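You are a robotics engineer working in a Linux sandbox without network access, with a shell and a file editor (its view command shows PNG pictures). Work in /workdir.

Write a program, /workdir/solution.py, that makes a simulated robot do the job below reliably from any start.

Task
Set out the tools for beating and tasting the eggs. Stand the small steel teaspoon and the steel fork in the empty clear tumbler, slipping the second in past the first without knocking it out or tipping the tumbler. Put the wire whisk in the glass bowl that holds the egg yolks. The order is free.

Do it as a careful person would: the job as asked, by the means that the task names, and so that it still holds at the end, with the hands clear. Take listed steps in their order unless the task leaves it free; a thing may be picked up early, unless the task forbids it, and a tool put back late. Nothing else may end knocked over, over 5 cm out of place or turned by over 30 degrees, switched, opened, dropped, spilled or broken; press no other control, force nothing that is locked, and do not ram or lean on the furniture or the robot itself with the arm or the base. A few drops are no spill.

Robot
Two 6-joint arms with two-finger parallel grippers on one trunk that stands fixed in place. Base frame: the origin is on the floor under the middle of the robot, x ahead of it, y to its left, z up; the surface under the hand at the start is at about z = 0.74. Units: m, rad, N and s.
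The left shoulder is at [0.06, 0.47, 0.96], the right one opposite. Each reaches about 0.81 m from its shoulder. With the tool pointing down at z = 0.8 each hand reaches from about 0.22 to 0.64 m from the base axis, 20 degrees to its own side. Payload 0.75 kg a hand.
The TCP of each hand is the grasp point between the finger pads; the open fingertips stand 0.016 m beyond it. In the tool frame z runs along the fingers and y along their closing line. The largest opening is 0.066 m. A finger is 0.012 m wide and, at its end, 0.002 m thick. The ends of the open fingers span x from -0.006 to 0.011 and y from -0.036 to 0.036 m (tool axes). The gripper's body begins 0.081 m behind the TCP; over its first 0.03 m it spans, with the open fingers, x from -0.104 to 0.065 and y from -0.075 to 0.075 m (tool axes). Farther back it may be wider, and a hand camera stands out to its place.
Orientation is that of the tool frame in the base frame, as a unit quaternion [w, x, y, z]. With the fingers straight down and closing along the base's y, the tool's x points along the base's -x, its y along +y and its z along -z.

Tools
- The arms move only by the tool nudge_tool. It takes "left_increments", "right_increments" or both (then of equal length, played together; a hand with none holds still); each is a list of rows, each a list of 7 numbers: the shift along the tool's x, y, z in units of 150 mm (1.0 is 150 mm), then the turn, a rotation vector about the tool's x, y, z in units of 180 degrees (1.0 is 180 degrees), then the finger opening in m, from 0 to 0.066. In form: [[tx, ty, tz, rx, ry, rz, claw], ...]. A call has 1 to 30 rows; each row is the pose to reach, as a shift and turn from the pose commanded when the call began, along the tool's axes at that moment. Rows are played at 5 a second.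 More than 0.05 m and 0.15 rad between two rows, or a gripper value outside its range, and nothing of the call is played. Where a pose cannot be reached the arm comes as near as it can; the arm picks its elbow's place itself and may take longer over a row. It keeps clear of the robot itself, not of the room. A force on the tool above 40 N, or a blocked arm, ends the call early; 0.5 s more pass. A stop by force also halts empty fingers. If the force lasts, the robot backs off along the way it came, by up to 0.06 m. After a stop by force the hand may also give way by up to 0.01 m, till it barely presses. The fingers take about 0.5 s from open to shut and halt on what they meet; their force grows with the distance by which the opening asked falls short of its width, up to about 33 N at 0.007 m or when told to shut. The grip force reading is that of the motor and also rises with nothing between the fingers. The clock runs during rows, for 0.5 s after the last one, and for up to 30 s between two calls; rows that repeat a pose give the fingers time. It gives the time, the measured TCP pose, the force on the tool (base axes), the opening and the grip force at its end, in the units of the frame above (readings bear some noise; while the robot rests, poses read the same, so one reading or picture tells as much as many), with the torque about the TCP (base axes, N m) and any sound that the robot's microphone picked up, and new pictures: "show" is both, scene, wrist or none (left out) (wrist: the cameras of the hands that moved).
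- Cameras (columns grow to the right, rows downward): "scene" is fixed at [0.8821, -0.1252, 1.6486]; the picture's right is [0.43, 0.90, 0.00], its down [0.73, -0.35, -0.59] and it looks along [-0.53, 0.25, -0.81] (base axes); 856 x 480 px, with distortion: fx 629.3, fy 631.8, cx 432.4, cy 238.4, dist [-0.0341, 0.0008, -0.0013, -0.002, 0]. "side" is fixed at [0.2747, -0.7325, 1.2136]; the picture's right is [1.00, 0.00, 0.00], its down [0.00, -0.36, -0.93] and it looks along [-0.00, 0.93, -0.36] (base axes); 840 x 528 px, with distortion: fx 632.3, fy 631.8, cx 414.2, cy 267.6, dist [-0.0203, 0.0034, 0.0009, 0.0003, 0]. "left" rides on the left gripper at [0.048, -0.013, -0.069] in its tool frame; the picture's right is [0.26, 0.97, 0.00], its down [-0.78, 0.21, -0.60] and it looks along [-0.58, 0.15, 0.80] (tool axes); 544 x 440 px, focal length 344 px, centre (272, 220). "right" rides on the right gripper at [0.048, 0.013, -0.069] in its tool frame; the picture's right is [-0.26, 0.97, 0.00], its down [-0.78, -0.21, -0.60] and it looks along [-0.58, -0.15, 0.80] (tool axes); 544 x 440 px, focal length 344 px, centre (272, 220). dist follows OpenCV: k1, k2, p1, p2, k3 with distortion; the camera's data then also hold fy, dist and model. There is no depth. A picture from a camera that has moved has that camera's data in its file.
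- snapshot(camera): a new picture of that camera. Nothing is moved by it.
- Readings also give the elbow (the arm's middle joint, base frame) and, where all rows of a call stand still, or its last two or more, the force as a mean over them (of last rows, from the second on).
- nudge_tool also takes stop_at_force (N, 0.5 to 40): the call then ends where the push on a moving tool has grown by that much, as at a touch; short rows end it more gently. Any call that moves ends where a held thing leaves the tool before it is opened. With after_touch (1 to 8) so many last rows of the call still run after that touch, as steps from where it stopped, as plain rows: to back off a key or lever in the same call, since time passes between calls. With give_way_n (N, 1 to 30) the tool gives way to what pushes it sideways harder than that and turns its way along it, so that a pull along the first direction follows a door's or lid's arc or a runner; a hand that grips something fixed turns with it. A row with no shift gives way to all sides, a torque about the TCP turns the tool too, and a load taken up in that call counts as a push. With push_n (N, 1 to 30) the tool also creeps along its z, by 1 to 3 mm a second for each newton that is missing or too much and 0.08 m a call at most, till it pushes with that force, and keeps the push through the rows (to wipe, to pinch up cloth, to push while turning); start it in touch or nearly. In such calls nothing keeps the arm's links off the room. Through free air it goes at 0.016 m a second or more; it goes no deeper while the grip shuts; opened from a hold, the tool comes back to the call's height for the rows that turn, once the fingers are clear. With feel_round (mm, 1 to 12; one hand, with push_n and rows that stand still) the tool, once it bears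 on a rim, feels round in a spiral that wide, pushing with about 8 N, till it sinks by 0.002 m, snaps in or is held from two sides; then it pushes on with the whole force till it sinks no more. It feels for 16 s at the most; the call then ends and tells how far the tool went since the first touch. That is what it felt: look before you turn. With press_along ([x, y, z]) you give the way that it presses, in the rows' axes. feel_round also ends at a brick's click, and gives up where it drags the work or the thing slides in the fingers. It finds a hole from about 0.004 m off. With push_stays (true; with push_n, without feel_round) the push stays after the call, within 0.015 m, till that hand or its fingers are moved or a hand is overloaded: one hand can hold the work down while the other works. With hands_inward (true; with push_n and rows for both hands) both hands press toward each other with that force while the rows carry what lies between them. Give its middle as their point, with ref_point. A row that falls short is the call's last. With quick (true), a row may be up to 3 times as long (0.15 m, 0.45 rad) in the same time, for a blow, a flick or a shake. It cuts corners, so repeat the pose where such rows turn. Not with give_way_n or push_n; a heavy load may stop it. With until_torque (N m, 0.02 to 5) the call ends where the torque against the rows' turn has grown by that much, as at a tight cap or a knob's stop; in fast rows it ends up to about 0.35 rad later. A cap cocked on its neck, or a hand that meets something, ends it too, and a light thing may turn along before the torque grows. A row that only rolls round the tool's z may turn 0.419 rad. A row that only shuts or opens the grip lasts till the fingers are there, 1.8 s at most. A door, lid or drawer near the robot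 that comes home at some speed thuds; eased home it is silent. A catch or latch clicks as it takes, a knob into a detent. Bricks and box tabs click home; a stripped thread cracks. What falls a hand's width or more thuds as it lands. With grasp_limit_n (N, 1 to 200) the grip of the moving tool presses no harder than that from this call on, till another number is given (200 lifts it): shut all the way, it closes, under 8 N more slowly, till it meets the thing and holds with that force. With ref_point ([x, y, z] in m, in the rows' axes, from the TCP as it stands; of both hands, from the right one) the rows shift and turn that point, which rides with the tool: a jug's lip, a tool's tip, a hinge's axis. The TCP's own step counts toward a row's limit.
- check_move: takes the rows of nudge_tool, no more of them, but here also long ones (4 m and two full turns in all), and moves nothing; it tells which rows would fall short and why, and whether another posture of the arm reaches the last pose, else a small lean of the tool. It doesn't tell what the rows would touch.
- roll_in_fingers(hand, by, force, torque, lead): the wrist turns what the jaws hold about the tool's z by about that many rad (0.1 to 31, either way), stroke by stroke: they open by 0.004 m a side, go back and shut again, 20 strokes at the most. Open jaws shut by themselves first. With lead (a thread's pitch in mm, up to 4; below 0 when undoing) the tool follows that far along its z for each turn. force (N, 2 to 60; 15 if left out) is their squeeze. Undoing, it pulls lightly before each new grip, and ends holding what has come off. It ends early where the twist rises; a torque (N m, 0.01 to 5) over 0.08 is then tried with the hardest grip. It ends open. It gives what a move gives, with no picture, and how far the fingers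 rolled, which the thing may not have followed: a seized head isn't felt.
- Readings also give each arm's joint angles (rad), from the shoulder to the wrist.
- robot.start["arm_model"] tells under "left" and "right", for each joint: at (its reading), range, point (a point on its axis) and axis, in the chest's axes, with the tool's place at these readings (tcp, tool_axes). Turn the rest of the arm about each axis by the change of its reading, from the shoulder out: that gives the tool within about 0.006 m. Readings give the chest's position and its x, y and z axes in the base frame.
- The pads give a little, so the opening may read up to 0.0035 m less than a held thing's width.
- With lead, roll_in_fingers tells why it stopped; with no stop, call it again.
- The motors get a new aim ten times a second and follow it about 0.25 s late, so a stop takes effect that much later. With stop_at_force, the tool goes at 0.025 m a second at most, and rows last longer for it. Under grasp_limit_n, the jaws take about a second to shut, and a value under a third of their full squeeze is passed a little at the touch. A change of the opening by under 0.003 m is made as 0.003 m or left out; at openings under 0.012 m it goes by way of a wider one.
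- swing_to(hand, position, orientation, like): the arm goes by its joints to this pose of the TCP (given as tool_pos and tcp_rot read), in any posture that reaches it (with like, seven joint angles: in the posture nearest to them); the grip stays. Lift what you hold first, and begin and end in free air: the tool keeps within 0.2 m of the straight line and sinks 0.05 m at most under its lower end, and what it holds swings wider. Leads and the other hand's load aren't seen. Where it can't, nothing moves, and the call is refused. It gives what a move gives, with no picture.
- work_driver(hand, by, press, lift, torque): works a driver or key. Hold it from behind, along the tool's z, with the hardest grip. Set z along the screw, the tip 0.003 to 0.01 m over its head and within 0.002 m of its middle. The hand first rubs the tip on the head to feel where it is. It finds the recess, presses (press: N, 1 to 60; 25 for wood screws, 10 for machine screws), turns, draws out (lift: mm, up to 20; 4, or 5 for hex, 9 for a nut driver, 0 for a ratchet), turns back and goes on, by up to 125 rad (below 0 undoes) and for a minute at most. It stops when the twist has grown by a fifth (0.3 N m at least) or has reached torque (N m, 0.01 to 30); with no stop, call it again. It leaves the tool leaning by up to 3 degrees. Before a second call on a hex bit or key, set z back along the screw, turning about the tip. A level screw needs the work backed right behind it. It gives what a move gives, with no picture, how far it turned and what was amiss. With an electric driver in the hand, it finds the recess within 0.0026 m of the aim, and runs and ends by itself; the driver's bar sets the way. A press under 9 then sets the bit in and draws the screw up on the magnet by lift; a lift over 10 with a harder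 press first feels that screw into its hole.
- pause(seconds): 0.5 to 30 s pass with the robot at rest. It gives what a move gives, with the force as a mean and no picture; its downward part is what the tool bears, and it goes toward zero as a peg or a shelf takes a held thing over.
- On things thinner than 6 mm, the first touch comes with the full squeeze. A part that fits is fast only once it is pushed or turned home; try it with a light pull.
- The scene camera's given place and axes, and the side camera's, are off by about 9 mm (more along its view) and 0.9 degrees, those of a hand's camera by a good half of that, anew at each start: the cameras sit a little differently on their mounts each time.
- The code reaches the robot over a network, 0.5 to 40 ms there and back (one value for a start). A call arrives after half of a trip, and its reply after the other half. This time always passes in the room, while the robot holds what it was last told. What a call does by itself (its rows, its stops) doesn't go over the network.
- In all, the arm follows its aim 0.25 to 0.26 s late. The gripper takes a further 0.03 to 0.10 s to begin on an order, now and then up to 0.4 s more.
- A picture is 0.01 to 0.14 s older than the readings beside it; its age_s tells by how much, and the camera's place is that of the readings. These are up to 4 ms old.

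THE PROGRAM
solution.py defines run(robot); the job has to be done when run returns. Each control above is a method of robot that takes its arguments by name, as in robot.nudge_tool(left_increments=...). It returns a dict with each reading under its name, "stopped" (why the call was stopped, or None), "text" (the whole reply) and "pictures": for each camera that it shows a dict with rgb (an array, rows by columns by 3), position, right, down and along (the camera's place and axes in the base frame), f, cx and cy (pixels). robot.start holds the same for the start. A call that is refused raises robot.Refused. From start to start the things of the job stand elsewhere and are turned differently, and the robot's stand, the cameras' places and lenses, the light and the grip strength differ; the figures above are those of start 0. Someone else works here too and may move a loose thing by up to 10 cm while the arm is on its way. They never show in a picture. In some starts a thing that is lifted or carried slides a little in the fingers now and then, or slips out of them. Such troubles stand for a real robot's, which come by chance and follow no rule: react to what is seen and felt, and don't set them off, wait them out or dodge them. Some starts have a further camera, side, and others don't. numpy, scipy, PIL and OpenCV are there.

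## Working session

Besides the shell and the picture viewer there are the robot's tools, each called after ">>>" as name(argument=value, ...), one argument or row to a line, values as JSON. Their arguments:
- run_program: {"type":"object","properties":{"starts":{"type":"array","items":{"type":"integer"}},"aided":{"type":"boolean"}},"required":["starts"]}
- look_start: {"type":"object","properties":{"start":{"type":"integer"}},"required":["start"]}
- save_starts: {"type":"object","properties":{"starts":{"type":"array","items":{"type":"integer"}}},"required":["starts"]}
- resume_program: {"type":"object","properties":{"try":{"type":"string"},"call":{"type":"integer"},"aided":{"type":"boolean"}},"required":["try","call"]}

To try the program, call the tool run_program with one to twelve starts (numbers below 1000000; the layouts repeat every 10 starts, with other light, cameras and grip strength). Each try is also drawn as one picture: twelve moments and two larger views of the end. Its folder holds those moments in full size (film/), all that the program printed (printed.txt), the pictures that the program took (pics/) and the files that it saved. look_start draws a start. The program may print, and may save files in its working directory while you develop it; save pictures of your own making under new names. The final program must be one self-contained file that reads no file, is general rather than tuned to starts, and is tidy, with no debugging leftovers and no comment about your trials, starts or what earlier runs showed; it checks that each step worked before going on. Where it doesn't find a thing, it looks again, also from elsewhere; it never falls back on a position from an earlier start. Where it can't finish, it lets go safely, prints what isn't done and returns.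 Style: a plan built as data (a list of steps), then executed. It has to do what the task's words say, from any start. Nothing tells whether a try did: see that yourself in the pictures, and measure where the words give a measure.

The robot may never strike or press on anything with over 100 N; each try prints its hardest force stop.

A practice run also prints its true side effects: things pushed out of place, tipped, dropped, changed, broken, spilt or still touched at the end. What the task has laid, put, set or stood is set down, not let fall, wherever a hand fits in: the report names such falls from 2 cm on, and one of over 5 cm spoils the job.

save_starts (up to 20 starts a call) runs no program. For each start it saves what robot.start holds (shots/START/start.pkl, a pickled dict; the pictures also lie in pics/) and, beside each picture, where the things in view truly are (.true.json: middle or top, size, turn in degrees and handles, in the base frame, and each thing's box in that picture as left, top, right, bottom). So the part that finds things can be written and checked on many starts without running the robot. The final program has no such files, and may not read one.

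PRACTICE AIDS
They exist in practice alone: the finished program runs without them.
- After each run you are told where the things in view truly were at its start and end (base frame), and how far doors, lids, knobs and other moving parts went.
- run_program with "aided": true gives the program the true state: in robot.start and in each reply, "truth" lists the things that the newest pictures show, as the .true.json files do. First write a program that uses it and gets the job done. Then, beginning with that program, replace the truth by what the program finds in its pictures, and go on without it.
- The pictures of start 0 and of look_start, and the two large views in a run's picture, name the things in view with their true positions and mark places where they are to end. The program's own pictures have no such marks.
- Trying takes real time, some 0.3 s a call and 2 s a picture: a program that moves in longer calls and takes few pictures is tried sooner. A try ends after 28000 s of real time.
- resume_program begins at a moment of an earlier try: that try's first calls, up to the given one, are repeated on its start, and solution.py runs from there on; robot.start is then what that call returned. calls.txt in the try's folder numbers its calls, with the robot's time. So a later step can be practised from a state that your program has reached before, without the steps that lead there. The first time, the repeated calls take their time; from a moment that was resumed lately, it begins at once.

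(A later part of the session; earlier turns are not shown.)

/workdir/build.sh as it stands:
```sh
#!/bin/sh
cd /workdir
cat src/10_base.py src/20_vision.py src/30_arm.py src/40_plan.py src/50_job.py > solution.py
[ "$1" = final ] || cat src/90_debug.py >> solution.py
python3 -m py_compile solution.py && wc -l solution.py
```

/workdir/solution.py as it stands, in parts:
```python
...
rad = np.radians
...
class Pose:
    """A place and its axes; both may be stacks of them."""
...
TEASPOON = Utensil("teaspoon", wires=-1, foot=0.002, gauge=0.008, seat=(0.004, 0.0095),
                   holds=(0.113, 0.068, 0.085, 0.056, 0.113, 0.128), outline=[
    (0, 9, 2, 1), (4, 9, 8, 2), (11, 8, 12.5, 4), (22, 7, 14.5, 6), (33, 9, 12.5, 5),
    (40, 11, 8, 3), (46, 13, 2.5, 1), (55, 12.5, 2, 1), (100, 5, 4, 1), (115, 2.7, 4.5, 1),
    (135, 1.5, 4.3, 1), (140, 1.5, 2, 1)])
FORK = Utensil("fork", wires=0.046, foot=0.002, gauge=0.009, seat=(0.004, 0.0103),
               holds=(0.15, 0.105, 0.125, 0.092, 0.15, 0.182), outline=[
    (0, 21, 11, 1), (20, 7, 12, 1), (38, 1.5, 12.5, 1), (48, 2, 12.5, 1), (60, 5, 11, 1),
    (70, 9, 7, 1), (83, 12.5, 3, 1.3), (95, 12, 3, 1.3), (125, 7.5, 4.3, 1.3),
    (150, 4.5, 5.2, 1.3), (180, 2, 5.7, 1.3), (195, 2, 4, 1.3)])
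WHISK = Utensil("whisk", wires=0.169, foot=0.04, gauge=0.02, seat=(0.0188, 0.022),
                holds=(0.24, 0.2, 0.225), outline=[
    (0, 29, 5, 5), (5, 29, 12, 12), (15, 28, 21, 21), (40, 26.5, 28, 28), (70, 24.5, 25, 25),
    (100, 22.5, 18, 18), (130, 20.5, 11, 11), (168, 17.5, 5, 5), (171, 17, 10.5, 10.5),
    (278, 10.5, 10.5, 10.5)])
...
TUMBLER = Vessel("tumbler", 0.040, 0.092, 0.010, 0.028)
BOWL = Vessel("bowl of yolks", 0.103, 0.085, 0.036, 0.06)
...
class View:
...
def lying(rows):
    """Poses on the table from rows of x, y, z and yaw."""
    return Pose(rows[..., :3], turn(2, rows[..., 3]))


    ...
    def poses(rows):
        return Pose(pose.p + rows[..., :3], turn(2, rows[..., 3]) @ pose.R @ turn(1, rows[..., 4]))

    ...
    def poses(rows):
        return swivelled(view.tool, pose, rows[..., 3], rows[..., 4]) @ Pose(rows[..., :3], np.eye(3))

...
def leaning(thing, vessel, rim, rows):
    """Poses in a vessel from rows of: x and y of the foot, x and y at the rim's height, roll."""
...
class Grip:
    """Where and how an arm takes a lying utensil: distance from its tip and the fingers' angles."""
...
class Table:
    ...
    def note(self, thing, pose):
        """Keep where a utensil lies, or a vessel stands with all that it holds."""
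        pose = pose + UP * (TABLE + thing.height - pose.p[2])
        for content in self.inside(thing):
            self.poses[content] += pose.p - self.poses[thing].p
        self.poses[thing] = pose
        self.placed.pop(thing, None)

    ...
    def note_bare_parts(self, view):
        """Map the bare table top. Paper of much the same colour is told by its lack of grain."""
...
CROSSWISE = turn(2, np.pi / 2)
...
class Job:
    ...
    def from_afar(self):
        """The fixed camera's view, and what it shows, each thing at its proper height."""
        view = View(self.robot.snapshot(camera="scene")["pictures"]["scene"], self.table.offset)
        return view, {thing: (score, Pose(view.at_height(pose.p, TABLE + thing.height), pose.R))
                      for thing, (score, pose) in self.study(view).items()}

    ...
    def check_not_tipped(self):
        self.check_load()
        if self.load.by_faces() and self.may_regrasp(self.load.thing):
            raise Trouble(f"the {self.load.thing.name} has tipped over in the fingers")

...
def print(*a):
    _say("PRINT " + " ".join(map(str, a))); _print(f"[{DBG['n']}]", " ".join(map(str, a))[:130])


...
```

>>> run_program(
  starts=[118,120,121,122,123,124,125,126,127,128,129],
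)

```text
start 118: the program ran to its end; ended at 540 s after 360 calls; force stops 0; side effects: none; picture: runs/033_start118/film.png
truly, at the start (base frame, m): teaspoon middle [0.396, -0.049, 0.747], turned 169.0 degrees; tumbler top [0.417, 0.053, 0.752], turned 165.0 degrees; fork middle [0.44, -0.12, 0.751], turned 0.0 degrees; whisk middle [0.477, -0.342, 0.767], turned 89.0 degrees; glass bowl middle [0.633, 0.271, 0.783], turned 0.0 degrees; tumbler middle [0.417, 0.053, 0.786], turned 165.0 degrees; burnt crumb middle [0.306, 0.27, 0.743], turned 95.0 degrees; clean paper towel middle [0.428, 0.255, 0.74], its own corners [[0.314, 0.14, 0.74], [0.542, 0.14, 0.74], [0.542, 0.37, 0.74], [0.314, 0.37, 0.74]], 100% lying open; stained paper towel middle [0.408, 0.288, 0.741], its own corners [[0.283, 0.173, 0.74], [0.533, 0.175, 0.741], [0.532, 0.403, 0.74], [0.28, 0.401, 0.74]], 100% lying open; egg yolk middle [0.607, 0.26, 0.749]; piece of mozzarella middle [0.644, 0.025, 0.754], turned 167.0 degrees; piece of mozzarella middle [0.623, -0.041, 0.754], turned 114.0 degrees; egg yolk middle [0.649, 0.272, 0.749]; cling film middle [0.587, 0.461, 0.817], turned -7.0 degrees; basil leaf middle [0.654, -0.059, 0.752], turned 140.0 degrees
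truly, at the end (base frame, m): teaspoon middle [0.436, 0.073, 0.815], turned 173.0 degrees; tumbler top [0.417, 0.053, 0.752], turned 165.0 degrees; fork middle [0.409, 0.083, 0.831], turned -80.0 degrees; whisk middle [0.595, 0.289, 0.827], turned -30.0 degrees; glass bowl middle [0.641, 0.265, 0.783], turned 1.0 degrees; bacon rasher middle [0.368, 0.55, 0.765]; cast-iron skillet middle [0.41, 0.62, 0.783], turned 73.0 degrees; bacon rasher middle [0.397, 0.586, 0.765]; bacon rasher middle [0.38, 0.507, 0.764]; bacon rasher middle [0.411, 0.625, 0.764]; round wooden board middle [0.395, 0.558, 0.748], turned 20.0 degrees; bacon rasher middle [0.45, 0.525, 0.765]
[79] teaspoon: the right arm was stopped: stopped in row 4 (right hand): the held thing left the tool; the commanded pose is now the me
[114] teaspoon: the right arm was stopped: stopped in row 5 (right hand): the held thing left the tool; the commanded pose is now the me
[263] whisk: the whisk does not lie as expected
END calls=360 t=540 cpu=54

start 120: the program ran to its end; ended at 317 s after 209 calls; force stops 0; side effects: none; picture: runs/033_start120/film.png
truly, at the start (base frame, m): teaspoon middle [0.325, 0.049, 0.747], turned 95.0 degrees; tumbler top [0.401, 0.081, 0.752], turned 4.0 degrees; fork middle [0.344, -0.087, 0.751], turned 12.0 degrees; whisk middle [0.36, -0.17, 0.767], turned 0.0 degrees; glass bowl middle [0.583, 0.321, 0.783], turned 0.0 degrees; tumbler middle [0.401, 0.081, 0.786], turned 4.0 degrees; clean paper towel middle [0.378, 0.305, 0.74], its own corners [[0.264, 0.19, 0.74], [0.492, 0.19, 0.74], [0.492, 0.42, 0.74], [0.264, 0.42, 0.74]], 100% lying open; stained paper towel middle [0.358, 0.338, 0.741], its own corners [[0.233, 0.223, 0.74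], [0.483, 0.225, 0.741], [0.482, 0.453, 0.74], [0.23, 0.451, 0.74]], 100% lying open; burnt crumb middle [0.256, 0.32, 0.743], turned 95.0 degrees; egg yolk middle [0.557, 0.31, 0.749]; egg yolk middle [0.599, 0.322, 0.749]; cling film middle [0.537, 0.511, 0.817], turned -7.0 degrees; piece of mozzarella middle [0.594, 0.075, 0.754], turned 167.0 degrees; piece of mozzarella middle [0.573, 0.009, 0.754], turned 114.0 degrees; piece of mozzarella middle [0.659, 0.091, 0.754], turned 3.0 degrees; piece of mozzarella middle [0.634, 0.027, 0.754], turned 160.0 degrees
truly, at the end (base frame, m): teaspoon middle [0.41, 0.109, 0.815], turned -159.0 degrees; tumbler top [0.401, 0.081, 0.752], turned 4.0 degrees; fork middle [0.401, 0.112, 0.83], turned -90.0 degrees; whisk middle [0.53, 0.304, 0.813], turned 20.0 degrees; glass bowl middle [0.583, 0.321, 0.783], turned 0.0 degrees; bacon rasher middle [0.318, 0.6, 0.765]; cast-iron skillet middle [0.36, 0.67, 0.783], turned 73.0 degrees; bacon rasher middle [0.33, 0.557, 0.764]; bacon rasher middle [0.347, 0.636, 0.765]; bacon rasher middle [0.361, 0.675, 0.764]; round wooden board middle [0.345, 0.608, 0.748], turned 20.0 degrees; bacon rasher middle [0.4, 0.575, 0.765]
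[158] whisk: the whisk is no longer there
END calls=209 t=317 cpu=30

start 121: the program ran to its end; ended at 287 s after 189 calls; force stops 0; side effects: none; picture: runs/033_start121/film.png
truly, at the start (base frame, m): teaspoon middle [0.4, -0.1, 0.747], turned 0.0 degrees; tumbler top [0.389, 0.024, 0.752], turned 137.0 degrees; fork middle [0.321, -0.182, 0.751], turned -177.0 degrees; whisk middle [0.396, -0.36, 0.767], turned -100.0 degrees; glass bowl middle [0.583, 0.221, 0.783], turned 0.0 degrees; tumbler middle [0.389, 0.024, 0.786], turned 137.0 degrees; burnt crumb middle [0.256, 0.22, 0.743], turned 95.0 degrees; clean paper towel middle [0.378, 0.205, 0.74], its own corners [[0.264, 0.09, 0.74], [0.492, 0.09, 0.74], [0.492, 0.32, 0.74], [0.264, 0.32, 0.74]], 100% lying open; stained paper towel middle [0.358, 0.238, 0.741], its own corners [[0.233, 0.123, 0.74], [0.483, 0.125, 0.741], [0.482, 0.353, 0.74], [0.23, 0.351, 0.74]], 100% lying open; piece of mozzarella middle [0.573, -0.091, 0.754], turned 114.0 degrees; basil leaf middle [0.604, -0.109, 0.752], turned 140.0 degrees; piece of mozzarella middle [0.62, -0.141, 0.754], turned 71.0 degrees; piece of mozzarella middle [0.594, -0.025, 0.754], turned 167.0 degrees
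truly, at the end (base frame, m): teaspoon middle [0.41, 0.045, 0.816], turned 175.0 degrees; tumbler top [0.389, 0.024, 0.752], turned 137.0 degrees; fork middle [0.395, 0.054, 0.83], turned -102.0 degrees; whisk middle [0.532, 0.222, 0.826], turned -1.0 degrees; glass bowl middle [0.583, 0.221, 0.783], turned 0.0 degrees; cast-iron skillet middle [0.36, 0.57, 0.783], turned 73.0 degrees; bacon rasher middle [0.318, 0.5, 0.765]; bacon rasher middle [0.347, 0.536, 0.765]; bacon rasher middle [0.361, 0.575, 0.764]; bacon rasher middle [0.33, 0.457, 0.764]; round wooden board middle [0.345, 0.508, 0.748], turned 20.0 degrees; bacon rasher middle [0.4, 0.475, 0.765]
END calls=189 t=287 cpu=28

start 122: the program ran to its end; ended at 309 s after 199 calls; force stops 0; side effects: none; picture: runs/033_start122/film.png
truly, at the start (base frame, m): teaspoon middle [0.3, -0.101, 0.747], turned 103.0 degrees; tumbler top [0.342, 0.064, 0.752], turned -62.0 degrees; fork middle [0.356, -0.217, 0.751], turned 90.0 degrees; whisk middle [0.29, -0.331, 0.767], turned -86.0 degrees; glass bowl middle [0.583, 0.271, 0.783], turned 0.0 degrees; tumbler middle [0.342, 0.064, 0.786], turned -62.0 degrees; clean paper towel middle [0.378, 0.255, 0.74], its own corners [[0.264, 0.14, 0.74], [0.492, 0.14, 0.74], [0.492, 0.37, 0.74], [0.264, 0.37, 0.74]], 100% lying open; burnt crumb middle [0.256, 0.27, 0.743], turned 95.0 degrees; stained paper towel middle [0.358, 0.288, 0.741], its own corners [[0.233, 0.173, 0.74], [0.483, 0.175, 0.741], [0.482, 0.403, 0.74], [0.23, 0.401, 0.74]], 100% lying open; piece of mozzarella middle [0.594, 0.025, 0.754], turned 167.0 degrees; egg yolk middle [0.557, 0.26, 0.749]; piece of mozzarella middle [0.573, -0.041, 0.754], turned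 114.0 degrees; basil leaf middle [0.604, -0.059, 0.752], turned 140.0 degrees; egg yolk middle [0.599, 0.272, 0.749]; piece of mozzarella middle [0.634, -0.023, 0.754], turned 160.0 degrees; piece of mozzarella middle [0.659, 0.041, 0.754], turned 3.0 degrees
truly, at the end (base frame, m): teaspoon middle [0.363, 0.083, 0.816], turned -78.0 degrees; tumbler top [0.342, 0.064, 0.752], turned -62.0 degrees; fork middle [0.372, 0.071, 0.83], turned -165.0 degrees; whisk middle [0.536, 0.272, 0.827], turned 0.0 degrees; glass bowl middle [0.587, 0.271, 0.783], turned 1.0 degrees; bacon rasher middle [0.318, 0.55, 0.765]; cast-iron skillet middle [0.36, 0.62, 0.783], turned 73.0 degrees; bacon rasher middle [0.347, 0.586, 0.765]; bacon rasher middle [0.361, 0.625, 0.764]; bacon rasher middle [0.33, 0.507, 0.764]; round wooden board middle [0.345, 0.558, 0.748], turned 20.0 degrees; bacon rasher middle [0.4, 0.525, 0.765]
[18] teaspoon: the teaspoon is no longer there
END calls=199 t=309 cpu=43

start 123: the program ran to its end; ended at 331 s after 232 calls; force stops 0; side effects: none; picture: runs/033_start123/film.png
truly, at the start (base frame, m): teaspoon middle [0.32, -0.009, 0.747], turned -2.0 degrees; tumbler top [0.287, 0.132, 0.752], turned 169.0 degrees; fork middle [0.352, -0.078, 0.751], turned -15.0 degrees; whisk middle [0.345, -0.273, 0.767], turned 30.0 degrees; glass bowl middle [0.583, 0.321, 0.783], turned 0.0 degrees; tumbler middle [0.287, 0.132, 0.786], turned 169.0 degrees; burnt crumb middle [0.256, 0.32, 0.743], turned 95.0 degrees; clean paper towel middle [0.378, 0.305, 0.74], its own corners [[0.264, 0.19, 0.74], [0.492, 0.19, 0.74], [0.492, 0.42, 0.74], [0.264, 0.42, 0.74]], 100% lying open; stained paper towel middle [0.358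, 0.338, 0.741], its own corners [[0.233, 0.223, 0.74], [0.483, 0.225, 0.741], [0.482, 0.453, 0.74], [0.23, 0.451, 0.74]], 100% lying open; piece of mozzarella middle [0.573, 0.009, 0.754], turned 114.0 degrees
truly, at the end (base frame, m): teaspoon middle [0.302, 0.15, 0.812], turned -176.0 degrees; tumbler top [0.287, 0.132, 0.752], turned 170.0 degrees; fork middle [0.286, 0.148, 0.84], turned -90.0 degrees; whisk middle [0.532, 0.321, 0.827], turned 0.0 degrees; glass bowl middle [0.583, 0.321, 0.783], turned 0.0 degrees; bacon rasher middle [0.318, 0.6, 0.765]; cast-iron skillet middle [0.36, 0.67, 0.783], turned 73.0 degrees; bacon rasher middle [0.33, 0.557, 0.764]; bacon rasher middle [0.347, 0.636, 0.765]; bacon rasher middle [0.361, 0.675, 0.764]; round wooden board middle [0.345, 0.608, 0.748], turned 20.0 degrees; bacon rasher middle [0.4, 0.575, 0.765]
END calls=232 t=331 cpu=34

start 124: the program ran to its end; ended at 476 s after 323 calls; force stops 0; side effects: none; picture: runs/033_start124/film.png
truly, at the start (base frame, m): teaspoon middle [0.295, -0.004, 0.747], turned -136.0 degrees; tumbler top [0.41, 0.031, 0.752], turned 86.0 degrees; fork middle [0.319, -0.126, 0.751], turned 13.0 degrees; whisk middle [0.32, -0.31, 0.766], turned -19.0 degrees; glass bowl middle [0.583, 0.271, 0.783], turned 0.0 degrees; tumbler middle [0.41, 0.031, 0.786], turned 86.0 degrees; clean paper towel middle [0.378, 0.255, 0.74], its own corners [[0.264, 0.14, 0.74], [0.492, 0.14, 0.74], [0.492, 0.37, 0.74], [0.264, 0.37, 0.74]], 100% lying open; stained paper towel middle [0.358, 0.288, 0.741], its own corners [[0.233, 0.173, 0.74], [0.483, 0.175, 0.741], [0.482, 0.403, 0.74], [0.23, 0.401, 0.74]], 100% lying open; piece of mozzarella middle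 [0.594, 0.025, 0.754], turned 167.0 degrees; egg yolk middle [0.557, 0.26, 0.749]; piece of mozzarella middle [0.573, -0.041, 0.754], turned 114.0 degrees; egg yolk middle [0.599, 0.272, 0.749]; basil leaf middle [0.604, -0.059, 0.752], turned 140.0 degrees; piece of mozzarella middle [0.634, -0.023, 0.754], turned 160.0 degrees; piece of mozzarella middle [0.659, 0.041, 0.754], turned 3.0 degrees; margherita pizza middle [0.64, -0.025, 0.75], turned 40.0 degrees
truly, at the end (base frame, m): teaspoon middle [0.42, 0.059, 0.816], turned -158.0 degrees; tumbler top [0.41, 0.031, 0.752], turned 86.0 degrees; fork middle [0.412, 0.062, 0.83], turned -94.0 degrees; whisk middle [0.531, 0.272, 0.826], turned -1.0 degrees; glass bowl middle [0.583, 0.271, 0.783], turned 0.0 degrees; bacon rasher middle [0.318, 0.55, 0.765]; cast-iron skillet middle [0.36, 0.62, 0.783], turned 73.0 degrees; bacon rasher middle [0.347, 0.586, 0.765]; bacon rasher middle [0.361, 0.625, 0.764]; bacon rasher middle [0.33, 0.507, 0.764]; round wooden board middle [0.345, 0.558, 0.748], turned 20.0 degrees; bacon rasher middle [0.4, 0.525, 0.765]
[32] teaspoon: the teaspoon is not in the left hand
[62] teaspoon: the teaspoon is not in the left hand
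[134] teaspoon: the teaspoon sits badly in the fingers
END calls=323 t=476 cpu=57

start 125: the program ran to its end; ended at 347 s after 208 calls; force stops 0; side effects: none; picture: runs/033_start125/film.png
truly, at the start (base frame, m): teaspoon middle [0.419, -0.021, 0.747], turned 111.0 degrees; tumbler top [0.319, 0.069, 0.752], turned 171.0 degrees; fork middle [0.353, -0.142, 0.751], turned -171.0 degrees; whisk middle [0.36, -0.22, 0.767], turned 0.0 degrees; glass bowl middle [0.583, 0.271, 0.783], turned 0.0 degrees; tumbler middle [0.319, 0.069, 0.786], turned 171.0 degrees; clean paper towel middle [0.378, 0.255, 0.74], its own corners [[0.264, 0.14, 0.74], [0.492, 0.14, 0.74], [0.492, 0.37, 0.74], [0.264, 0.37, 0.74]], 100% lying open; burnt crumb middle [0.256, 0.27, 0.743], turned 95.0 degrees; stained paper towel middle [0.358, 0.288, 0.741], its own corners [[0.233, 0.173, 0.74], [0.483, 0.175, 0.741], [0.482, 0.403, 0.74], [0.23, 0.401, 0.74]], 100% lying open; piece of mozzarella middle [0.573, -0.041, 0.754], turned 114.0 degrees; egg yolk middle [0.557, 0.26, 0.749]; basil leaf middle [0.604, -0.059, 0.752], turned 140.0 degrees; piece of mozzarella middle [0.62, -0.091, 0.754], turned 71.0 degrees; cling film middle [0.537, 0.461, 0.817], turned -7.0 degrees; piece of mozzarella middle [0.594, 0.025, 0.754], turned 167.0 degrees; egg yolk middle [0.599, 0.272, 0.749]
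truly, at the end (base frame, m): teaspoon middle [0.319, 0.098, 0.816], turned -146.0 degrees; tumbler top [0.319, 0.069, 0.752], turned 171.0 degrees; fork middle [0.305, 0.097, 0.83], turned -64.0 degrees; whisk middle [0.53, 0.284, 0.83], turned 4.0 degrees; glass bowl middle [0.583, 0.271, 0.783], turned -1.0 degrees; cast-iron skillet middle [0.36, 0.62, 0.783], turned 73.0 degrees; bacon rasher middle [0.318, 0.55, 0.765]; bacon rasher middle [0.347, 0.586, 0.765]; bacon rasher middle [0.361, 0.625, 0.764]; bacon rasher middle [0.33, 0.507, 0.764]; round wooden board middle [0.345, 0.558, 0.748], turned 20.0 degrees; bacon rasher middle [0.4, 0.525, 0.765]
[14] teaspoon: the way into the tumbler is not as expected
[114] fork: it is not clear what the tumbler holds
END calls=208 t=347 cpu=44

start 126: the program ran to its end; ended at 427 s after 263 calls; force stops 0; side effects: none; picture: runs/033_start126/film.png
truly, at the start (base frame, m): teaspoon middle [0.357, -0.058, 0.747], turned -160.0 degrees; tumbler top [0.366, 0.078, 0.752], turned -123.0 degrees; fork middle [0.39, -0.12, 0.751], turned 0.0 degrees; whisk middle [0.36, -0.22, 0.767], turned 0.0 degrees; glass bowl middle [0.583, 0.271, 0.783], turned 0.0 degrees; tumbler middle [0.366, 0.078, 0.786], turned -123.0 degrees; clean paper towel middle [0.378, 0.255, 0.74], its own corners [[0.264, 0.14, 0.74], [0.492, 0.14, 0.74], [0.492, 0.37, 0.74], [0.264, 0.37, 0.74]], 100% lying open; stained paper towel middle [0.358, 0.288, 0.741], its own corners [[0.233, 0.173, 0.74], [0.483, 0.175, 0.741], [0.482, 0.403, 0.74], [0.23, 0.401, 0.74]], 100% lying open; egg yolk middle [0.557, 0.26, 0.749]; piece of mozzarella middle [0.594, 0.025, 0.754], turned 167.0 degrees; piece of mozzarella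 middle [0.573, -0.041, 0.754], turned 114.0 degrees; egg yolk middle [0.599, 0.272, 0.749]; cling film middle [0.537, 0.461, 0.817], turned -7.0 degrees
truly, at the end (base frame, m): teaspoon middle [0.39, 0.094, 0.816], turned -98.0 degrees; tumbler top [0.366, 0.078, 0.752], turned -123.0 degrees; fork middle [0.396, 0.087, 0.83], turned -163.0 degrees; whisk middle [0.531, 0.271, 0.827], turned 2.0 degrees; glass bowl middle [0.583, 0.271, 0.783], turned 0.0 degrees; bacon rasher middle [0.318, 0.55, 0.765]; cast-iron skillet middle [0.36, 0.62, 0.783], turned 73.0 degrees; bacon rasher middle [0.347, 0.586, 0.765]; bacon rasher middle [0.361, 0.625, 0.764]; bacon rasher middle [0.33, 0.507, 0.764]; round wooden board middle [0.345, 0.558, 0.748], turned 20.0 degrees; bacon rasher middle [0.4, 0.525, 0.765]
[13] teaspoon: the teaspoon does not lie as expected
[73] teaspoon: the teaspoon is no longer there
END calls=263 t=427 cpu=50

start 127: the program ran to its end; ended at 553 s after 354 calls; force stops 0; side effects: none; picture: runs/033_start127/film.png
truly, at the start (base frame, m): teaspoon middle [0.407, -0.016, 0.747], turned -109.0 degrees; tumbler top [0.297, 0.044, 0.752], turned -36.0 degrees; fork middle [0.357, -0.136, 0.751], turned -12.0 degrees; whisk middle [0.36, -0.22, 0.767], turned 0.0 degrees; glass bowl middle [0.583, 0.271, 0.783], turned 0.0 degrees; tumbler middle [0.297, 0.044, 0.786], turned -36.0 degrees; clean paper towel middle [0.378, 0.255, 0.74], its own corners [[0.264, 0.14, 0.74], [0.492, 0.14, 0.74], [0.492, 0.37, 0.74], [0.264, 0.37, 0.74]], 100% lying open; stained paper towel middle [0.358, 0.288, 0.741], its own corners [[0.233, 0.173, 0.74], [0.483, 0.175, 0.741], [0.482, 0.403, 0.74], [0.23, 0.401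, 0.74]], 100% lying open; piece of mozzarella middle [0.594, 0.025, 0.754], turned 167.0 degrees; egg yolk middle [0.557, 0.26, 0.749]; piece of mozzarella middle [0.573, -0.041, 0.754], turned 114.0 degrees; egg yolk middle [0.599, 0.272, 0.749]; basil leaf middle [0.604, -0.059, 0.752], turned 140.0 degrees; piece of mozzarella middle [0.634, -0.023, 0.754], turned 160.0 degrees; piece of mozzarella middle [0.659, 0.041, 0.754], turned 3.0 degrees; margherita pizza middle [0.64, -0.025, 0.75], turned 40.0 degrees
truly, at the end (base frame, m): teaspoon middle [0.316, 0.058, 0.812], turned 164.0 degrees; tumbler top [0.297, 0.044, 0.752], turned -36.0 degrees; fork middle [0.285, 0.073, 0.832], turned -74.0 degrees; whisk middle [0.532, 0.267, 0.827], turned 0.0 degrees; glass bowl middle [0.583, 0.271, 0.783], turned 0.0 degrees; bacon rasher middle [0.318, 0.55, 0.765]; cast-iron skillet middle [0.36, 0.62, 0.783], turned 73.0 degrees; bacon rasher middle [0.347, 0.586, 0.765]; bacon rasher middle [0.361, 0.625, 0.764]; bacon rasher middle [0.33, 0.507, 0.764]; round wooden board middle [0.345, 0.558, 0.748], turned 20.0 degrees; bacon rasher middle [0.4, 0.525, 0.765]
[19] teaspoon: the teaspoon is no longer there
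[52] teaspoon: the teaspoon sits badly in the fingers
[81] teaspoon: the left arm was stopped: stopped in row 5 (left hand): the held thing left the tool; the commanded pose is now the meas
[112] teaspoon: the left arm was stopped: stopped in row 5 (left hand): the held thing left the tool; the commanded pose is now the meas
[189] fork: the right arm was stopped: stopped in row 5 (right hand): the held thing left the tool; the commanded pose is now the measur
[262] whisk: the right arm was stopped: stopped in row 5 (right hand): the held thing left the tool; the commanded pose is now the measu
END calls=354 t=553 cpu=68

start 128: the program ran to its end; ended at 518 s after 326 calls; force stops 0; side effects: none; picture: runs/033_start128/film.png
truly, at the start (base frame, m): teaspoon middle [0.396, -0.049, 0.747], turned 169.0 degrees; tumbler top [0.417, 0.053, 0.752], turned 165.0 degrees; fork middle [0.44, -0.12, 0.751], turned 0.0 degrees; whisk middle [0.477, -0.342, 0.767], turned 89.0 degrees; glass bowl middle [0.633, 0.271, 0.783], turned 0.0 degrees; tumbler middle [0.417, 0.053, 0.786], turned 165.0 degrees; burnt crumb middle [0.306, 0.27, 0.743], turned 95.0 degrees; clean paper towel middle [0.428, 0.255, 0.74], its own corners [[0.314, 0.14, 0.74], [0.542, 0.14, 0.74], [0.542, 0.37, 0.74], [0.314, 0.37, 0.74]], 100% lying open; stained paper towel middle [0.408, 0.288, 0.741], its own corners [[0.283, 0.173, 0.74], [0.533, 0.175, 0.741], [0.532, 0.403, 0.74], [0.28, 0.401, 0.74]], 100% lying open; egg yolk middle [0.607, 0.26, 0.749]; piece of mozzarella middle [0.644, 0.025, 0.754], turned 167.0 degrees; piece of mozzarella middle [0.623, -0.041, 0.754], turned 114.0 degrees; egg yolk middle [0.649, 0.272, 0.749]; cling film middle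 [0.587, 0.461, 0.817], turned -7.0 degrees; bacon rasher middle [0.38, 0.507, 0.764]
truly, at the end (base frame, m): teaspoon middle [0.443, 0.065, 0.815], turned -106.0 degrees; tumbler top [0.417, 0.053, 0.752], turned 165.0 degrees; fork middle [0.447, 0.059, 0.83], turned -170.0 degrees; whisk middle [0.599, 0.264, 0.827], turned 1.0 degrees; glass bowl middle [0.65, 0.269, 0.783], turned 1.0 degrees; bacon rasher middle [0.368, 0.55, 0.765]; cast-iron skillet middle [0.41, 0.62, 0.783], turned 73.0 degrees; bacon rasher middle [0.397, 0.586, 0.765]; bacon rasher middle [0.38, 0.507, 0.764]; bacon rasher middle [0.411, 0.625, 0.764]; round wooden board middle [0.395, 0.558, 0.748], turned 20.0 degrees
[20] teaspoon: the teaspoon is no longer there
[72] teaspoon: the tumbler is no longer there
[174] fork: the fork does not lie as expected
END calls=326 t=518 cpu=63

start 129: the program ran to its end; ended at 439 s after 280 calls; force stops 0; side effects: none; picture: runs/033_start129/film.png
truly, at the start (base frame, m): teaspoon middle [0.277, 0.008, 0.747], turned 160.0 degrees; tumbler top [0.42, 0.05, 0.752], turned 0.0 degrees; fork middle [0.441, -0.133, 0.751], turned -88.0 degrees; whisk middle [0.306, -0.319, 0.767], turned -84.0 degrees; glass bowl middle [0.583, 0.271, 0.783], turned 0.0 degrees; tumbler middle [0.42, 0.05, 0.786], turned 0.0 degrees; clean paper towel middle [0.378, 0.255, 0.74], its own corners [[0.264, 0.14, 0.74], [0.492, 0.14, 0.74], [0.492, 0.37, 0.74], [0.264, 0.37, 0.74]], 100% lying open; stained paper towel middle [0.358, 0.288, 0.741], its own corners [[0.233, 0.173, 0.74], [0.483, 0.175, 0.741], [0.482, 0.403, 0.74], [0.23, 0.401, 0.74]], 100% lying open; egg yolk middle [0.557, 0.26, 0.749]; piece of mozzarella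 middle [0.594, 0.025, 0.754], turned 167.0 degrees; piece of mozzarella middle [0.573, -0.041, 0.754], turned 114.0 degrees; egg yolk middle [0.599, 0.272, 0.749]; basil leaf middle [0.604, -0.059, 0.752], turned 140.0 degrees; cling film middle [0.537, 0.461, 0.817], turned -7.0 degrees; piece of mozzarella middle [0.634, -0.023, 0.754], turned 160.0 degrees; piece of mozzarella middle [0.659, 0.041, 0.754], turned 3.0 degrees
truly, at the end (base frame, m): teaspoon middle [0.446, 0.038, 0.816], turned -152.0 degrees; tumbler top [0.42, 0.05, 0.752], turned 0.0 degrees; fork middle [0.435, 0.023, 0.831], turned 124.0 degrees; whisk middle [0.533, 0.269, 0.827], turned 2.0 degrees; glass bowl middle [0.584, 0.271, 0.783], turned 0.0 degrees; bacon rasher middle [0.318, 0.55, 0.765]; cast-iron skillet middle [0.36, 0.62, 0.783], turned 73.0 degrees; bacon rasher middle [0.347, 0.586, 0.765]; bacon rasher middle [0.361, 0.625, 0.764]; bacon rasher middle [0.33, 0.507, 0.764]; round wooden board middle [0.345, 0.558, 0.748], turned 20.0 degrees; bacon rasher middle [0.4, 0.525, 0.765]
[89] fork: the right arm was stopped: stopped in row 1 (right hand): the held thing left the tool; the commanded pose is now the measur
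[182] fork: it is not clear what the tumbler holds
END calls=280 t=439 cpu=54
```

```bash
cd /workdir && wc -l solution.py && ls runs | tail -12 && cat > dev/ends.py <<'EOF'
import cv2, numpy as np, glob, sys
ims=[]
for d in sorted(glob.glob(f'runs/{sys.argv[1]}_*')):
    f=sorted(glob.glob(f'{d}/film/*.png'))[-1]
    im=cv2.imread(f); h,w=im.shape[:2]
    im=im[int(h*0.3):int(h*0.95), int(w*0.3):int(w*0.9)]
    im=cv2.resize(im,(520,316),interpolation=cv2.INTER_CUBIC)
    cv2.putText(im,d.split('start')[1],(5,20),0,0.7,(0,255,255),2); ims.append(im)
while len(ims)%3: ims.append(np.zeros_like(ims[0]))
cv2.imwrite(f'pics/ends{sys.argv[1]}.png',np.vstack([np.hstack(ims[i:i+3]) for i in range(0,len(ims),3)]))
EOF
python3 dev/ends.py 033; grep -c "tipped" runs/033_*/trace.txt; grep -v "steer\|find_vessel\|mount_error" runs/033_start128/trace.txt | cut -c1-200 | sed -n 1,90p
```

```text
1635 solution.py
032_start118
033_start118
033_start120
033_start121
033_start122
033_start123
033_start124
033_start125
033_start126
033_start127
033_start128
033_start129
runs/033_start118/trace.txt:0
runs/033_start120/trace.txt:0
runs/033_start121/trace.txt:0
runs/033_start122/trace.txt:0
runs/033_start123/trace.txt:0
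runs/033_start124/trace.txt:0
runs/033_start125/trace.txt:0
runs/033_start126/trace.txt:0
runs/033_start127/trace.txt:0
runs/033_start128/trace.txt:0
runs/033_start129/trace.txt:0
[0 0s] attempt(teaspoon, tumbler)
[1 1s]  right.fix_aim p=[ 0.317 -0.155  1.05 ] lag=[-1. -2.  3.] w=0.066 F=[-11.0, -13.8, -9.2] ()
[2 2s]  left.fix_aim p=[0.328 0.133 1.012] lag=[-2.  2.  3.] w=0.066 F=[-12.6, 14.5, -7.5] ()
[2 2s]  survey()
[2 2s]   travel(right, <[ 0.16 -0.62  1.08] yaw120 sl-0>)
[3 7s]   travel(left, <[0.16 0.62 1.08] yaw-120 sl-0>)
[5 12s]   identify((teaspoon, fork, whisk), [ 0.18 -0.6   0.75  0.5 ]) -> {teaspoon:(0.962, <[ 0.393 -0.043  0.737] yaw170 sl0>), fork:(0.988, <[ 0.437 -0.117  0.74 ] yaw0 sl0>), whisk:(0.645, <[ 0.48
[5 12s]   look_at(<[0.412 0.053 0.832] yaw90 sl0>)
[5 12s]    travel(left, <[0.412 0.224 1.078] yaw90 sl-0>)
[7 22s]    identify((teaspoon, fork, whisk), [ 0.18 -0.6   0.75  0.5 ]) -> {teaspoon:(0.915, <[ 0.386 -0.074  0.748] yaw167 sl0>), fork:(0.927, <[ 0.432 -0.153  0.744] yaw-1 sl0>), whisk:(0.679, <[ 0.
[7 22s]   look_at -> {tumbler:(1.000, <[0.416 0.064 0.833] yaw90 sl0>), bowl of yolks:(0.565, <[0.628 0.247 0.824] yaw90 sl0>), teaspoon:(0.915, <[ 0.393 -0.047  0.74 ] yaw167 sl0>), fork:(0.927, <[ 0
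[7 22s]   look_at(<[0.623 0.262 0.825] yaw90 sl0>)
[7 22s]    travel(left, <[0.559 0.499 0.998] yaw105 sl-20>)
[9 28s]    identify((teaspoon, fork, whisk), [ 0.18 -0.6   0.75  0.5 ]) -> {whisk:(0.521, <[0.592 0.382 0.74 ] yaw-26 sl0>)} [2.3s]
[9 28s]   look_at -> {bowl of yolks:(0.753, <[0.641 0.263 0.835] yaw90 sl0>), whisk:(0.521, <[0.592 0.382 0.74 ] yaw-26 sl0>)}
[9 28s]   look_at(<[ 0.478 -0.329  0.74 ] yaw91 sl0>)
[9 28s]    travel(left, <[0.16 0.62 1.08] yaw-120 sl-0>)
[10 35s]    travel(right, <[ 0.476 -0.203  1.012] yaw91 sl10>)
[12 41s]    identify((teaspoon, fork, whisk), [ 0.18 -0.6   0.75  0.5 ]) -> {whisk:(0.659, <[ 0.458 -0.323  0.734] yaw87 sl0>)} [2.3s]
[12 41s]   look_at -> {whisk:(0.659, <[ 0.458 -0.323  0.734] yaw87 sl0>)}
[12 41s]  direct(teaspoon, tumbler, <[ 0.393 -0.047  0.74 ] yaw170 sl0>) -> (-0.204, G(right teaspoon s=0.113 a=2 r=0 k=0)) [0.2s]
[12 41s]  stopover(teaspoon, tumbler, ((0.765, G(right teaspoon s=0.068 a=12 r=-22 k=0)),) -> (0.961, G(right teaspoon s=0.085 a=12 r=-12 k=0), <[ 0.355 -0.25   0.74 ] yaw120 sl0>) [2.4s]
[12 41s]  direct(teaspoon, tumbler, <[ 0.355 -0.25   0.74 ] yaw120 sl0>) -> (0.961, G(right teaspoon s=0.113 a=12 r=0 k=0)) [0.2s]
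[12 41s]  grasp(G(right teaspoon s=0.085 a=12 r=-12 k=0))
[12 41s]   travel(right, <[ 0.454 -0.084  0.87 ] yaw-8 sl-12>)
[15 57s]   identify((teaspoon, fork, whisk), [ 0.223 -0.217  0.563  0.123]) -> {teaspoon:(0.854, <[ 0.391 -0.04   0.75 ] yaw164 sl0>), whisk:(0.485, <[ 0.257 -0.029  0.738] yaw103 sl0>)} [2.3s]
[15 57s]   align teaspoon None offset [-2.  7.  0.]
[20 64s]   refit(teaspoon, <[ 0.391 -0.04   0.75 ] yaw164 sl0>) -> (0.188, <[ 0.394 -0.047  0.741] yaw162 sl0>) [0.0s]
[20 64s] PRINT teaspoon: the teaspoon is no longer there
[20 64s] attempt(teaspoon, tumbler)
[20 64s]  survey()
[20 64s]   travel(right, <[ 0.16 -0.62  1.08] yaw120 sl-0>)
[23 71s]   identify((teaspoon, fork, whisk), [ 0.18 -0.6   0.75  0.5 ]) -> {teaspoon:(0.981, <[ 0.462 -0.055  0.736] yaw170 sl0>), fork:(0.971, <[ 0.435 -0.109  0.739] yaw0 sl0>), whisk:(0.640, <[ 0.4
[23 71s]  direct(teaspoon, tumbler, <[ 0.461 -0.06   0.74 ] yaw170 sl0>) -> (-1.442, G(right teaspoon s=0.113 a=2 r=0 k=0)) [0.2s]
[23 71s]  stopover(teaspoon, tumbler, ((0.439, G(right teaspoon s=0.056 a=-12 r=-6 k=0)),) -> (0.639, G(right teaspoon s=0.056 a=-12 r=-6 k=0), <[ 0.355 -0.25   0.74 ] yaw135 sl0>) [2.3s]
[23 71s]  direct(teaspoon, tumbler, <[ 0.355 -0.25   0.74 ] yaw135 sl0>) -> (0.712, G(right teaspoon s=0.113 a=2 r=0 k=0)) [0.2s]
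[23 71s]  grasp(G(right teaspoon s=0.056 a=-12 r=-6 k=0))
[23 71s]   travel(right, <[ 0.491 -0.078  0.868] yaw-11 sl12>)
[26 87s]   identify((teaspoon, fork, whisk), [ 0.291 -0.23   0.631  0.11 ]) -> {teaspoon:(0.820, <[ 0.459 -0.067  0.743] yaw165 sl0>), fork:(0.888, <[ 0.419 -0.113  0.743] yaw-4 sl0>), whisk:(0.484, <
[26 87s]   align teaspoon None offset [-4. -1.  0.]
[31 93s]   refit(teaspoon, <[ 0.459 -0.067  0.743] yaw165 sl0>) -> (0.956, <[ 0.466 -0.077  0.747] yaw164 sl2>) [0.1s]
[34 96s]   refit(teaspoon, <[ 0.466 -0.077  0.747] yaw164 sl2>) -> (0.954, <[ 0.464 -0.079  0.742] yaw163 sl2>) [0.1s]
[47 106s]   right.touch_down p=[ 0.446 -0.076  0.755] lag=[-1. -3.  4.] w=0.0332 F=[-0.5, -1.8, 6.2] (0.758, 0.016)
[48 106s]   refit(teaspoon, <[ 0.464 -0.079  0.742] yaw163 sl2>) -> (0.966, <[ 0.463 -0.08   0.739] yaw163 sl3>) [0.1s]
[48 106s]   held_at(G(right teaspoon s=0.056 a=-12 r=-6 k=0), <[ 0.463 -0.08   0.739] yaw1) -> G(right teaspoon s=0.055 a=-13 r=-6 k=0) [0.0s]
[50 109s]   right.set_fingers p=[ 0.447 -0.076  0.754] lag=[-0. -2.  7.] w=0.004 F=[1.3, 0.2, 9.0] (0.000, 0.001)
[51 110s]  set_down(<[ 0.355 -0.25   0.74 ] yaw135 sl0>)
[51 110s]   travel(right, <[ 0.341 -0.238  0.818] yaw-46 sl13>)
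[67 125s]   right.touch_down p=[ 0.338 -0.239  0.755] lag=[-2. -3.  4.] w=0.0042 F=[0.4, 3.3, -1.0] (0.758, 0.035)
[68 126s]   right.set_fingers p=[ 0.339 -0.239  0.756] lag=[-2. -3.  5.] w=0.0332 F=[0.2, 0.8, -2.1] (0.033)
[69 128s]  sight(G(right teaspoon s=0.113 a=2 r=0 k=0), tumbler)
[69 128s]   best_entry -> (0.928, E(az-160))
[69 128s]   travel(right, <[0.369 0.038 0.95 ] yaw20 sl71>)
[72 133s] PRINT teaspoon: the tumbler is no longer there
[72 133s] attempt(teaspoon, tumbler)
[72 133s]  survey()
[72 133s]   travel(right, <[ 0.16 -0.62  1.08] yaw120 sl-0>)
[75 144s]   identify((teaspoon, fork, whisk), [ 0.18 -0.6   0.75  0.5 ]) -> {teaspoon:(0.972, <[ 0.349 -0.237  0.738] yaw146 sl0>), fork:(0.979, <[ 0.433 -0.114  0.736] yaw0 sl0>), whisk:(0.643, <[0.5
[75 144s]  direct(teaspoon, tumbler, <[ 0.349 -0.239  0.74 ] yaw146 sl0>) -> (0.457, G(right teaspoon s=0.113 a=2 r=0 k=0)) [0.2s]
[75 144s]  sight(G(right teaspoon s=0.113 a=2 r=0 k=0), tumbler)
[75 144s]   best_entry -> (0.849, E(az-80))
[75 144s]   travel(right, <[0.415 0.012 0.95 ] yaw100 sl71>)
[78 155s]   align tumbler None offset [ 23. -10.   0.]
[78 155s]  grasp(G(right teaspoon s=0.113 a=2 r=0 k=0))
[78 155s]   travel(right, <[ 0.454 -0.3    0.866] yaw-34 sl-2>)
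[81 164s]   identify((teaspoon, fork, whisk), [ 0.206 -0.418  0.546 -0.078]) -> {teaspoon:(0.762, <[ 0.351 -0.221  0.74 ] yaw141 sl0>), whisk:(0.559, <[ 0.481 -0.217  0.741] yaw-106 sl0>)} [2.3s]
[81 164s]   align teaspoon None offset [-2. 17.  0.]
[81 164s]   travel(right, <[ 0.423 -0.281  0.866] yaw-39 sl-2>)
[83 168s]   right.set_fingers p=[ 0.42  -0.284  0.862] lag=[-3. -3. -5.] w=0.033 F=[11.6, 4.2, -5.1] (0.033)
[88 173s]   refit(teaspoon, <[ 0.351 -0.221  0.74 ] yaw141 sl0>) -> (0.848, <[ 0.352 -0.233  0.742] yaw139 sl1>) [0.1s]
[92 176s]   refit(teaspoon, <[ 0.352 -0.233  0.742] yaw139 sl1>) -> (0.955, <[ 0.354 -0.238  0.742] yaw138 sl1>) [0.1s]
[102 184s]   right.touch_down p=[ 0.387 -0.27   0.757] lag=[-0. -2.  4.] w=0.0332 F=[6.1, 4.0, 0.9] (0.756, 0.016)
[103 184s]   refit(teaspoon, <[ 0.354 -0.238  0.742] yaw138 sl1>) -> (0.938, <[ 0.352 -0.235  0.742] yaw139 sl1>) [0.1s]
[103 184s]   held_at(G(right teaspoon s=0.113 a=2 r=0 k=0), <[ 0.352 -0.235  0.742] yaw139 ) -> G(right teaspoon s=0.119 a=1 r=0 k=0) [0.0s]
[104 186s]   right.set_fingers p=[ 0.385 -0.27   0.757] lag=[-2. -2.  4.] w=0.0073 F=[4.2, 2.7, 0.6] (0.000, 0.000)
[105 187s]  bring(tumbler)
[105 187s]   travel(right, <[0.432 0.06  1.024] yaw100 sl72>)
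[110 198s]   rim_past_fingers((V, V), [0.435 0.043 0.839]) -> ([0.42  0.05  0.843], 1.043) [0.1s]
[110 198s]   held_at(G(right teaspoon s=0.119 a=1 r=0 k=0), <[0.428 0.06  0.936] yaw-87 sl-) -> G(right teaspoon s=0.119 a=1 r=0 k=0) [0.0s]
[111 199s]  lower(tumbler)
[115 203s]   rim_past_fingers((V, V), [0.42  0.05  0.843]) -> ([0.427 0.045 0.841], 0.935) [0.1s]
[119 208s]  release(tumbler)
[120 209s]   right.set_fingers p=[0.416 0.065 0.876] lag=[-4. -3.  2.] w=0.0332 F=[-12.4, -10.2, 5.1] (0.033)
[122 212s]   right.set_fingers p=[0.427 0.011 0.905] lag=[ -2.  -1. -17.] w=0.066 F=[16.1, 12.0, -6.9] (0.066)
[123 213s]   find_leaning(teaspoon, tumbler, [0.435 0.043 0.842], -1.396) -> (0.701, <[0.445 0.062 0.814] yaw-123 sl-59>) [0.5s]
[123 213s] attempt(fork, tumbler)
[123 213s]  survey()
[123 213s]   travel(right, <[ 0.16 -0.62  1.08] yaw120 sl-0>)
[125 220s]   identify((fork, whisk), [ 0.18 -0.6   0.75  0.5 ]) -> {fork:(0.985, <[ 0.435 -0.097  0.737] yaw-0 sl0>), whisk:(0.643, <[ 0.476 -0.315  0.739] yaw91 sl0>)} [1.7s]
[125 220s]  direct(fork, tumbler, <[ 0.434 -0.1    0.74 ] yaw-0 sl0>) -> (0.301, G(right fork s=0.150 a=2 r=0 k=0)) [0.1s]
```

View /workdir/pics/ends033.png

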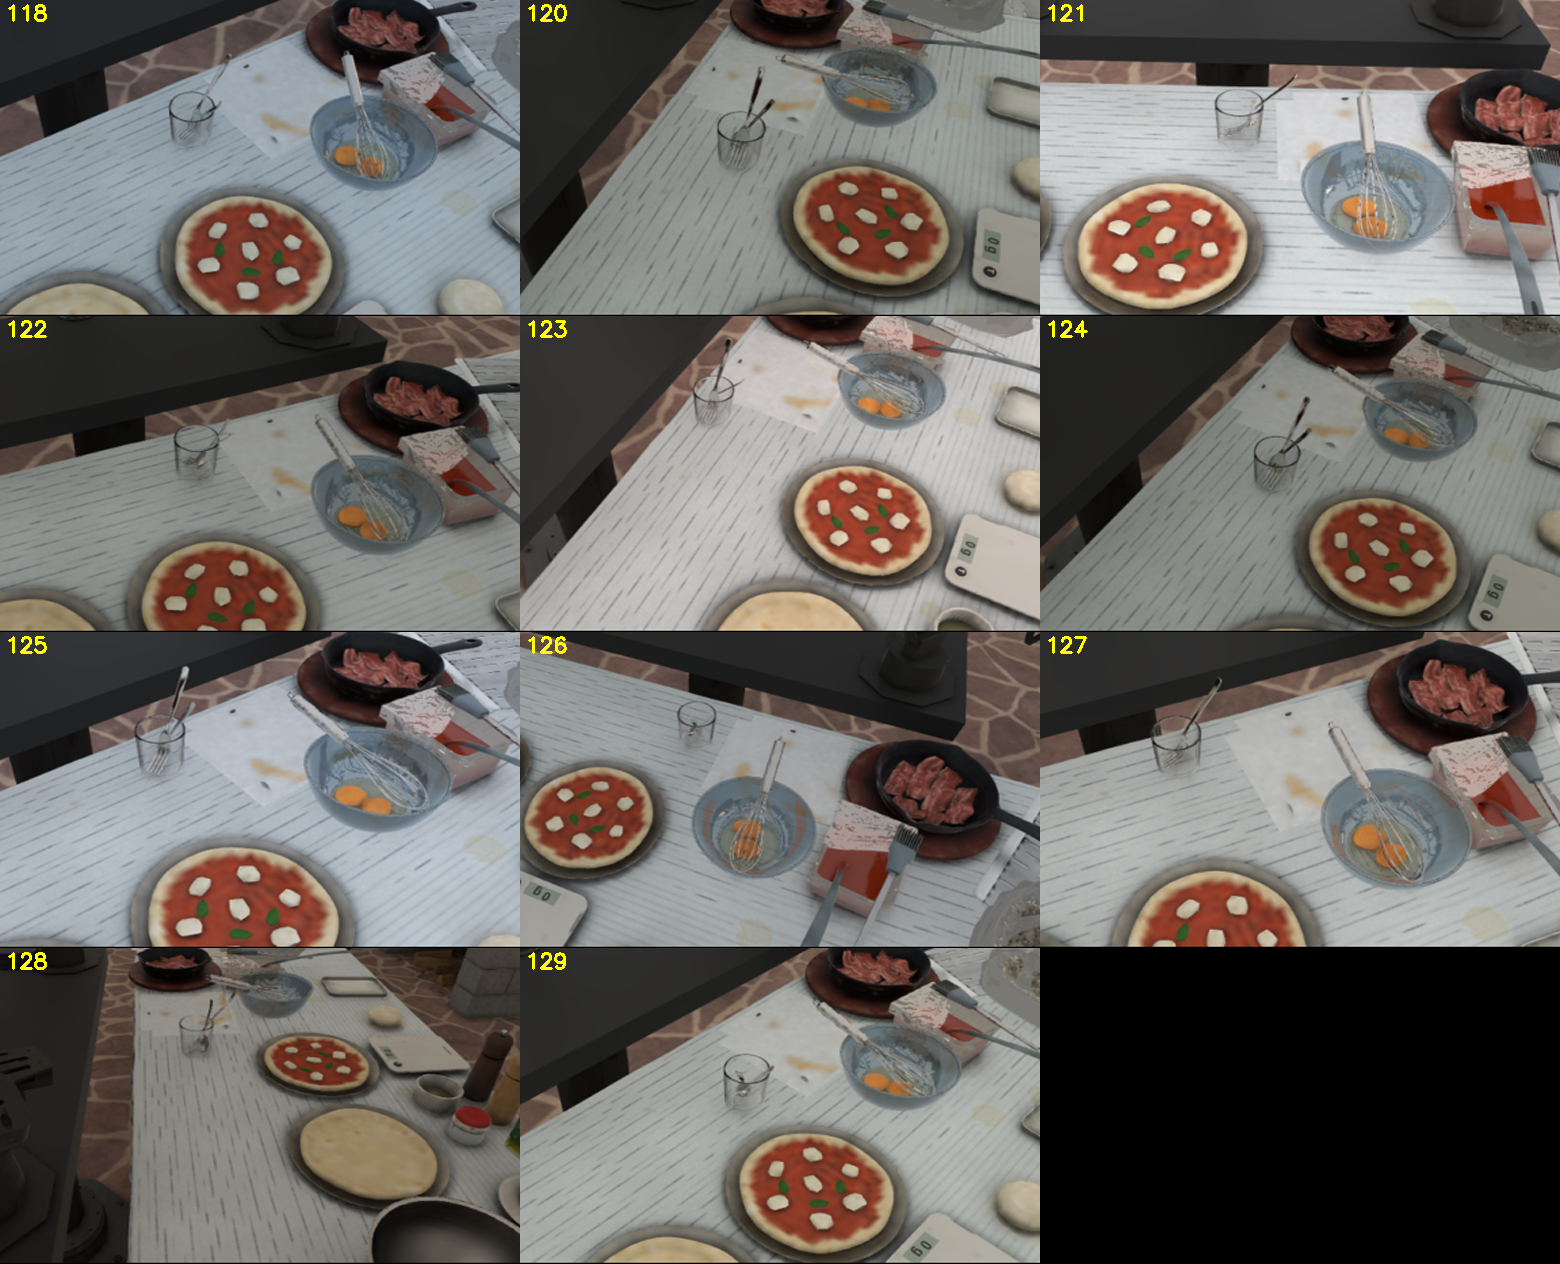

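```bash
cd /workdir && cat > dev/hook118b.py <<'EOF'

# resume test: the right hand holds the tipped teaspoon over the tumbler
GOALS = [(TEASPOON, TUMBLER)]
_init2 = Job.__init__
def _preset(self, robot):
    robot.start["pictures"] = {n: robot.snapshot(camera=n)["pictures"][n] for n in ("left", "right")}
    _init2(self, robot)
    t = self.table
    t.note_bare_parts(self.from_afar()[0])
    t.note(TUMBLER, Pose(np.array([.417, .053, .83]), CROSSWISE))
    t.note(BOWL, Pose(np.array([.633, .271, .83]), CROSSWISE))
    t.note(FORK, lying(np.array([.44, -.12, .74, 0])))
    t.note(WHISK, lying(np.array([.477, -.342, .74, rad(89)])))
    t.placed[TEASPOON] = TUMBLER
    t.poses[TEASPOON] = leaning(TEASPOON, TUMBLER, t.poses[TUMBLER].p, np.array([-.02, -.007, .033, .012, 0]))
    self.arms[0].claw = 0.0
    self.load = Grip(self.arms[0], TEASPOON, 0.113, rad(13))
    self.sought = {TEASPOON, TUMBLER}
    print("opening", self.arms[0].opening)
    try:
        self.check_not_tipped()
    except Trouble as trouble:
        print(trouble)
Job.__init__ = _preset
EOF
./build.sh && cat dev/hook118b.py >> solution.py && python3 -m py_compile solution.py && echo ok
```

```text
1635 solution.py
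ok
```

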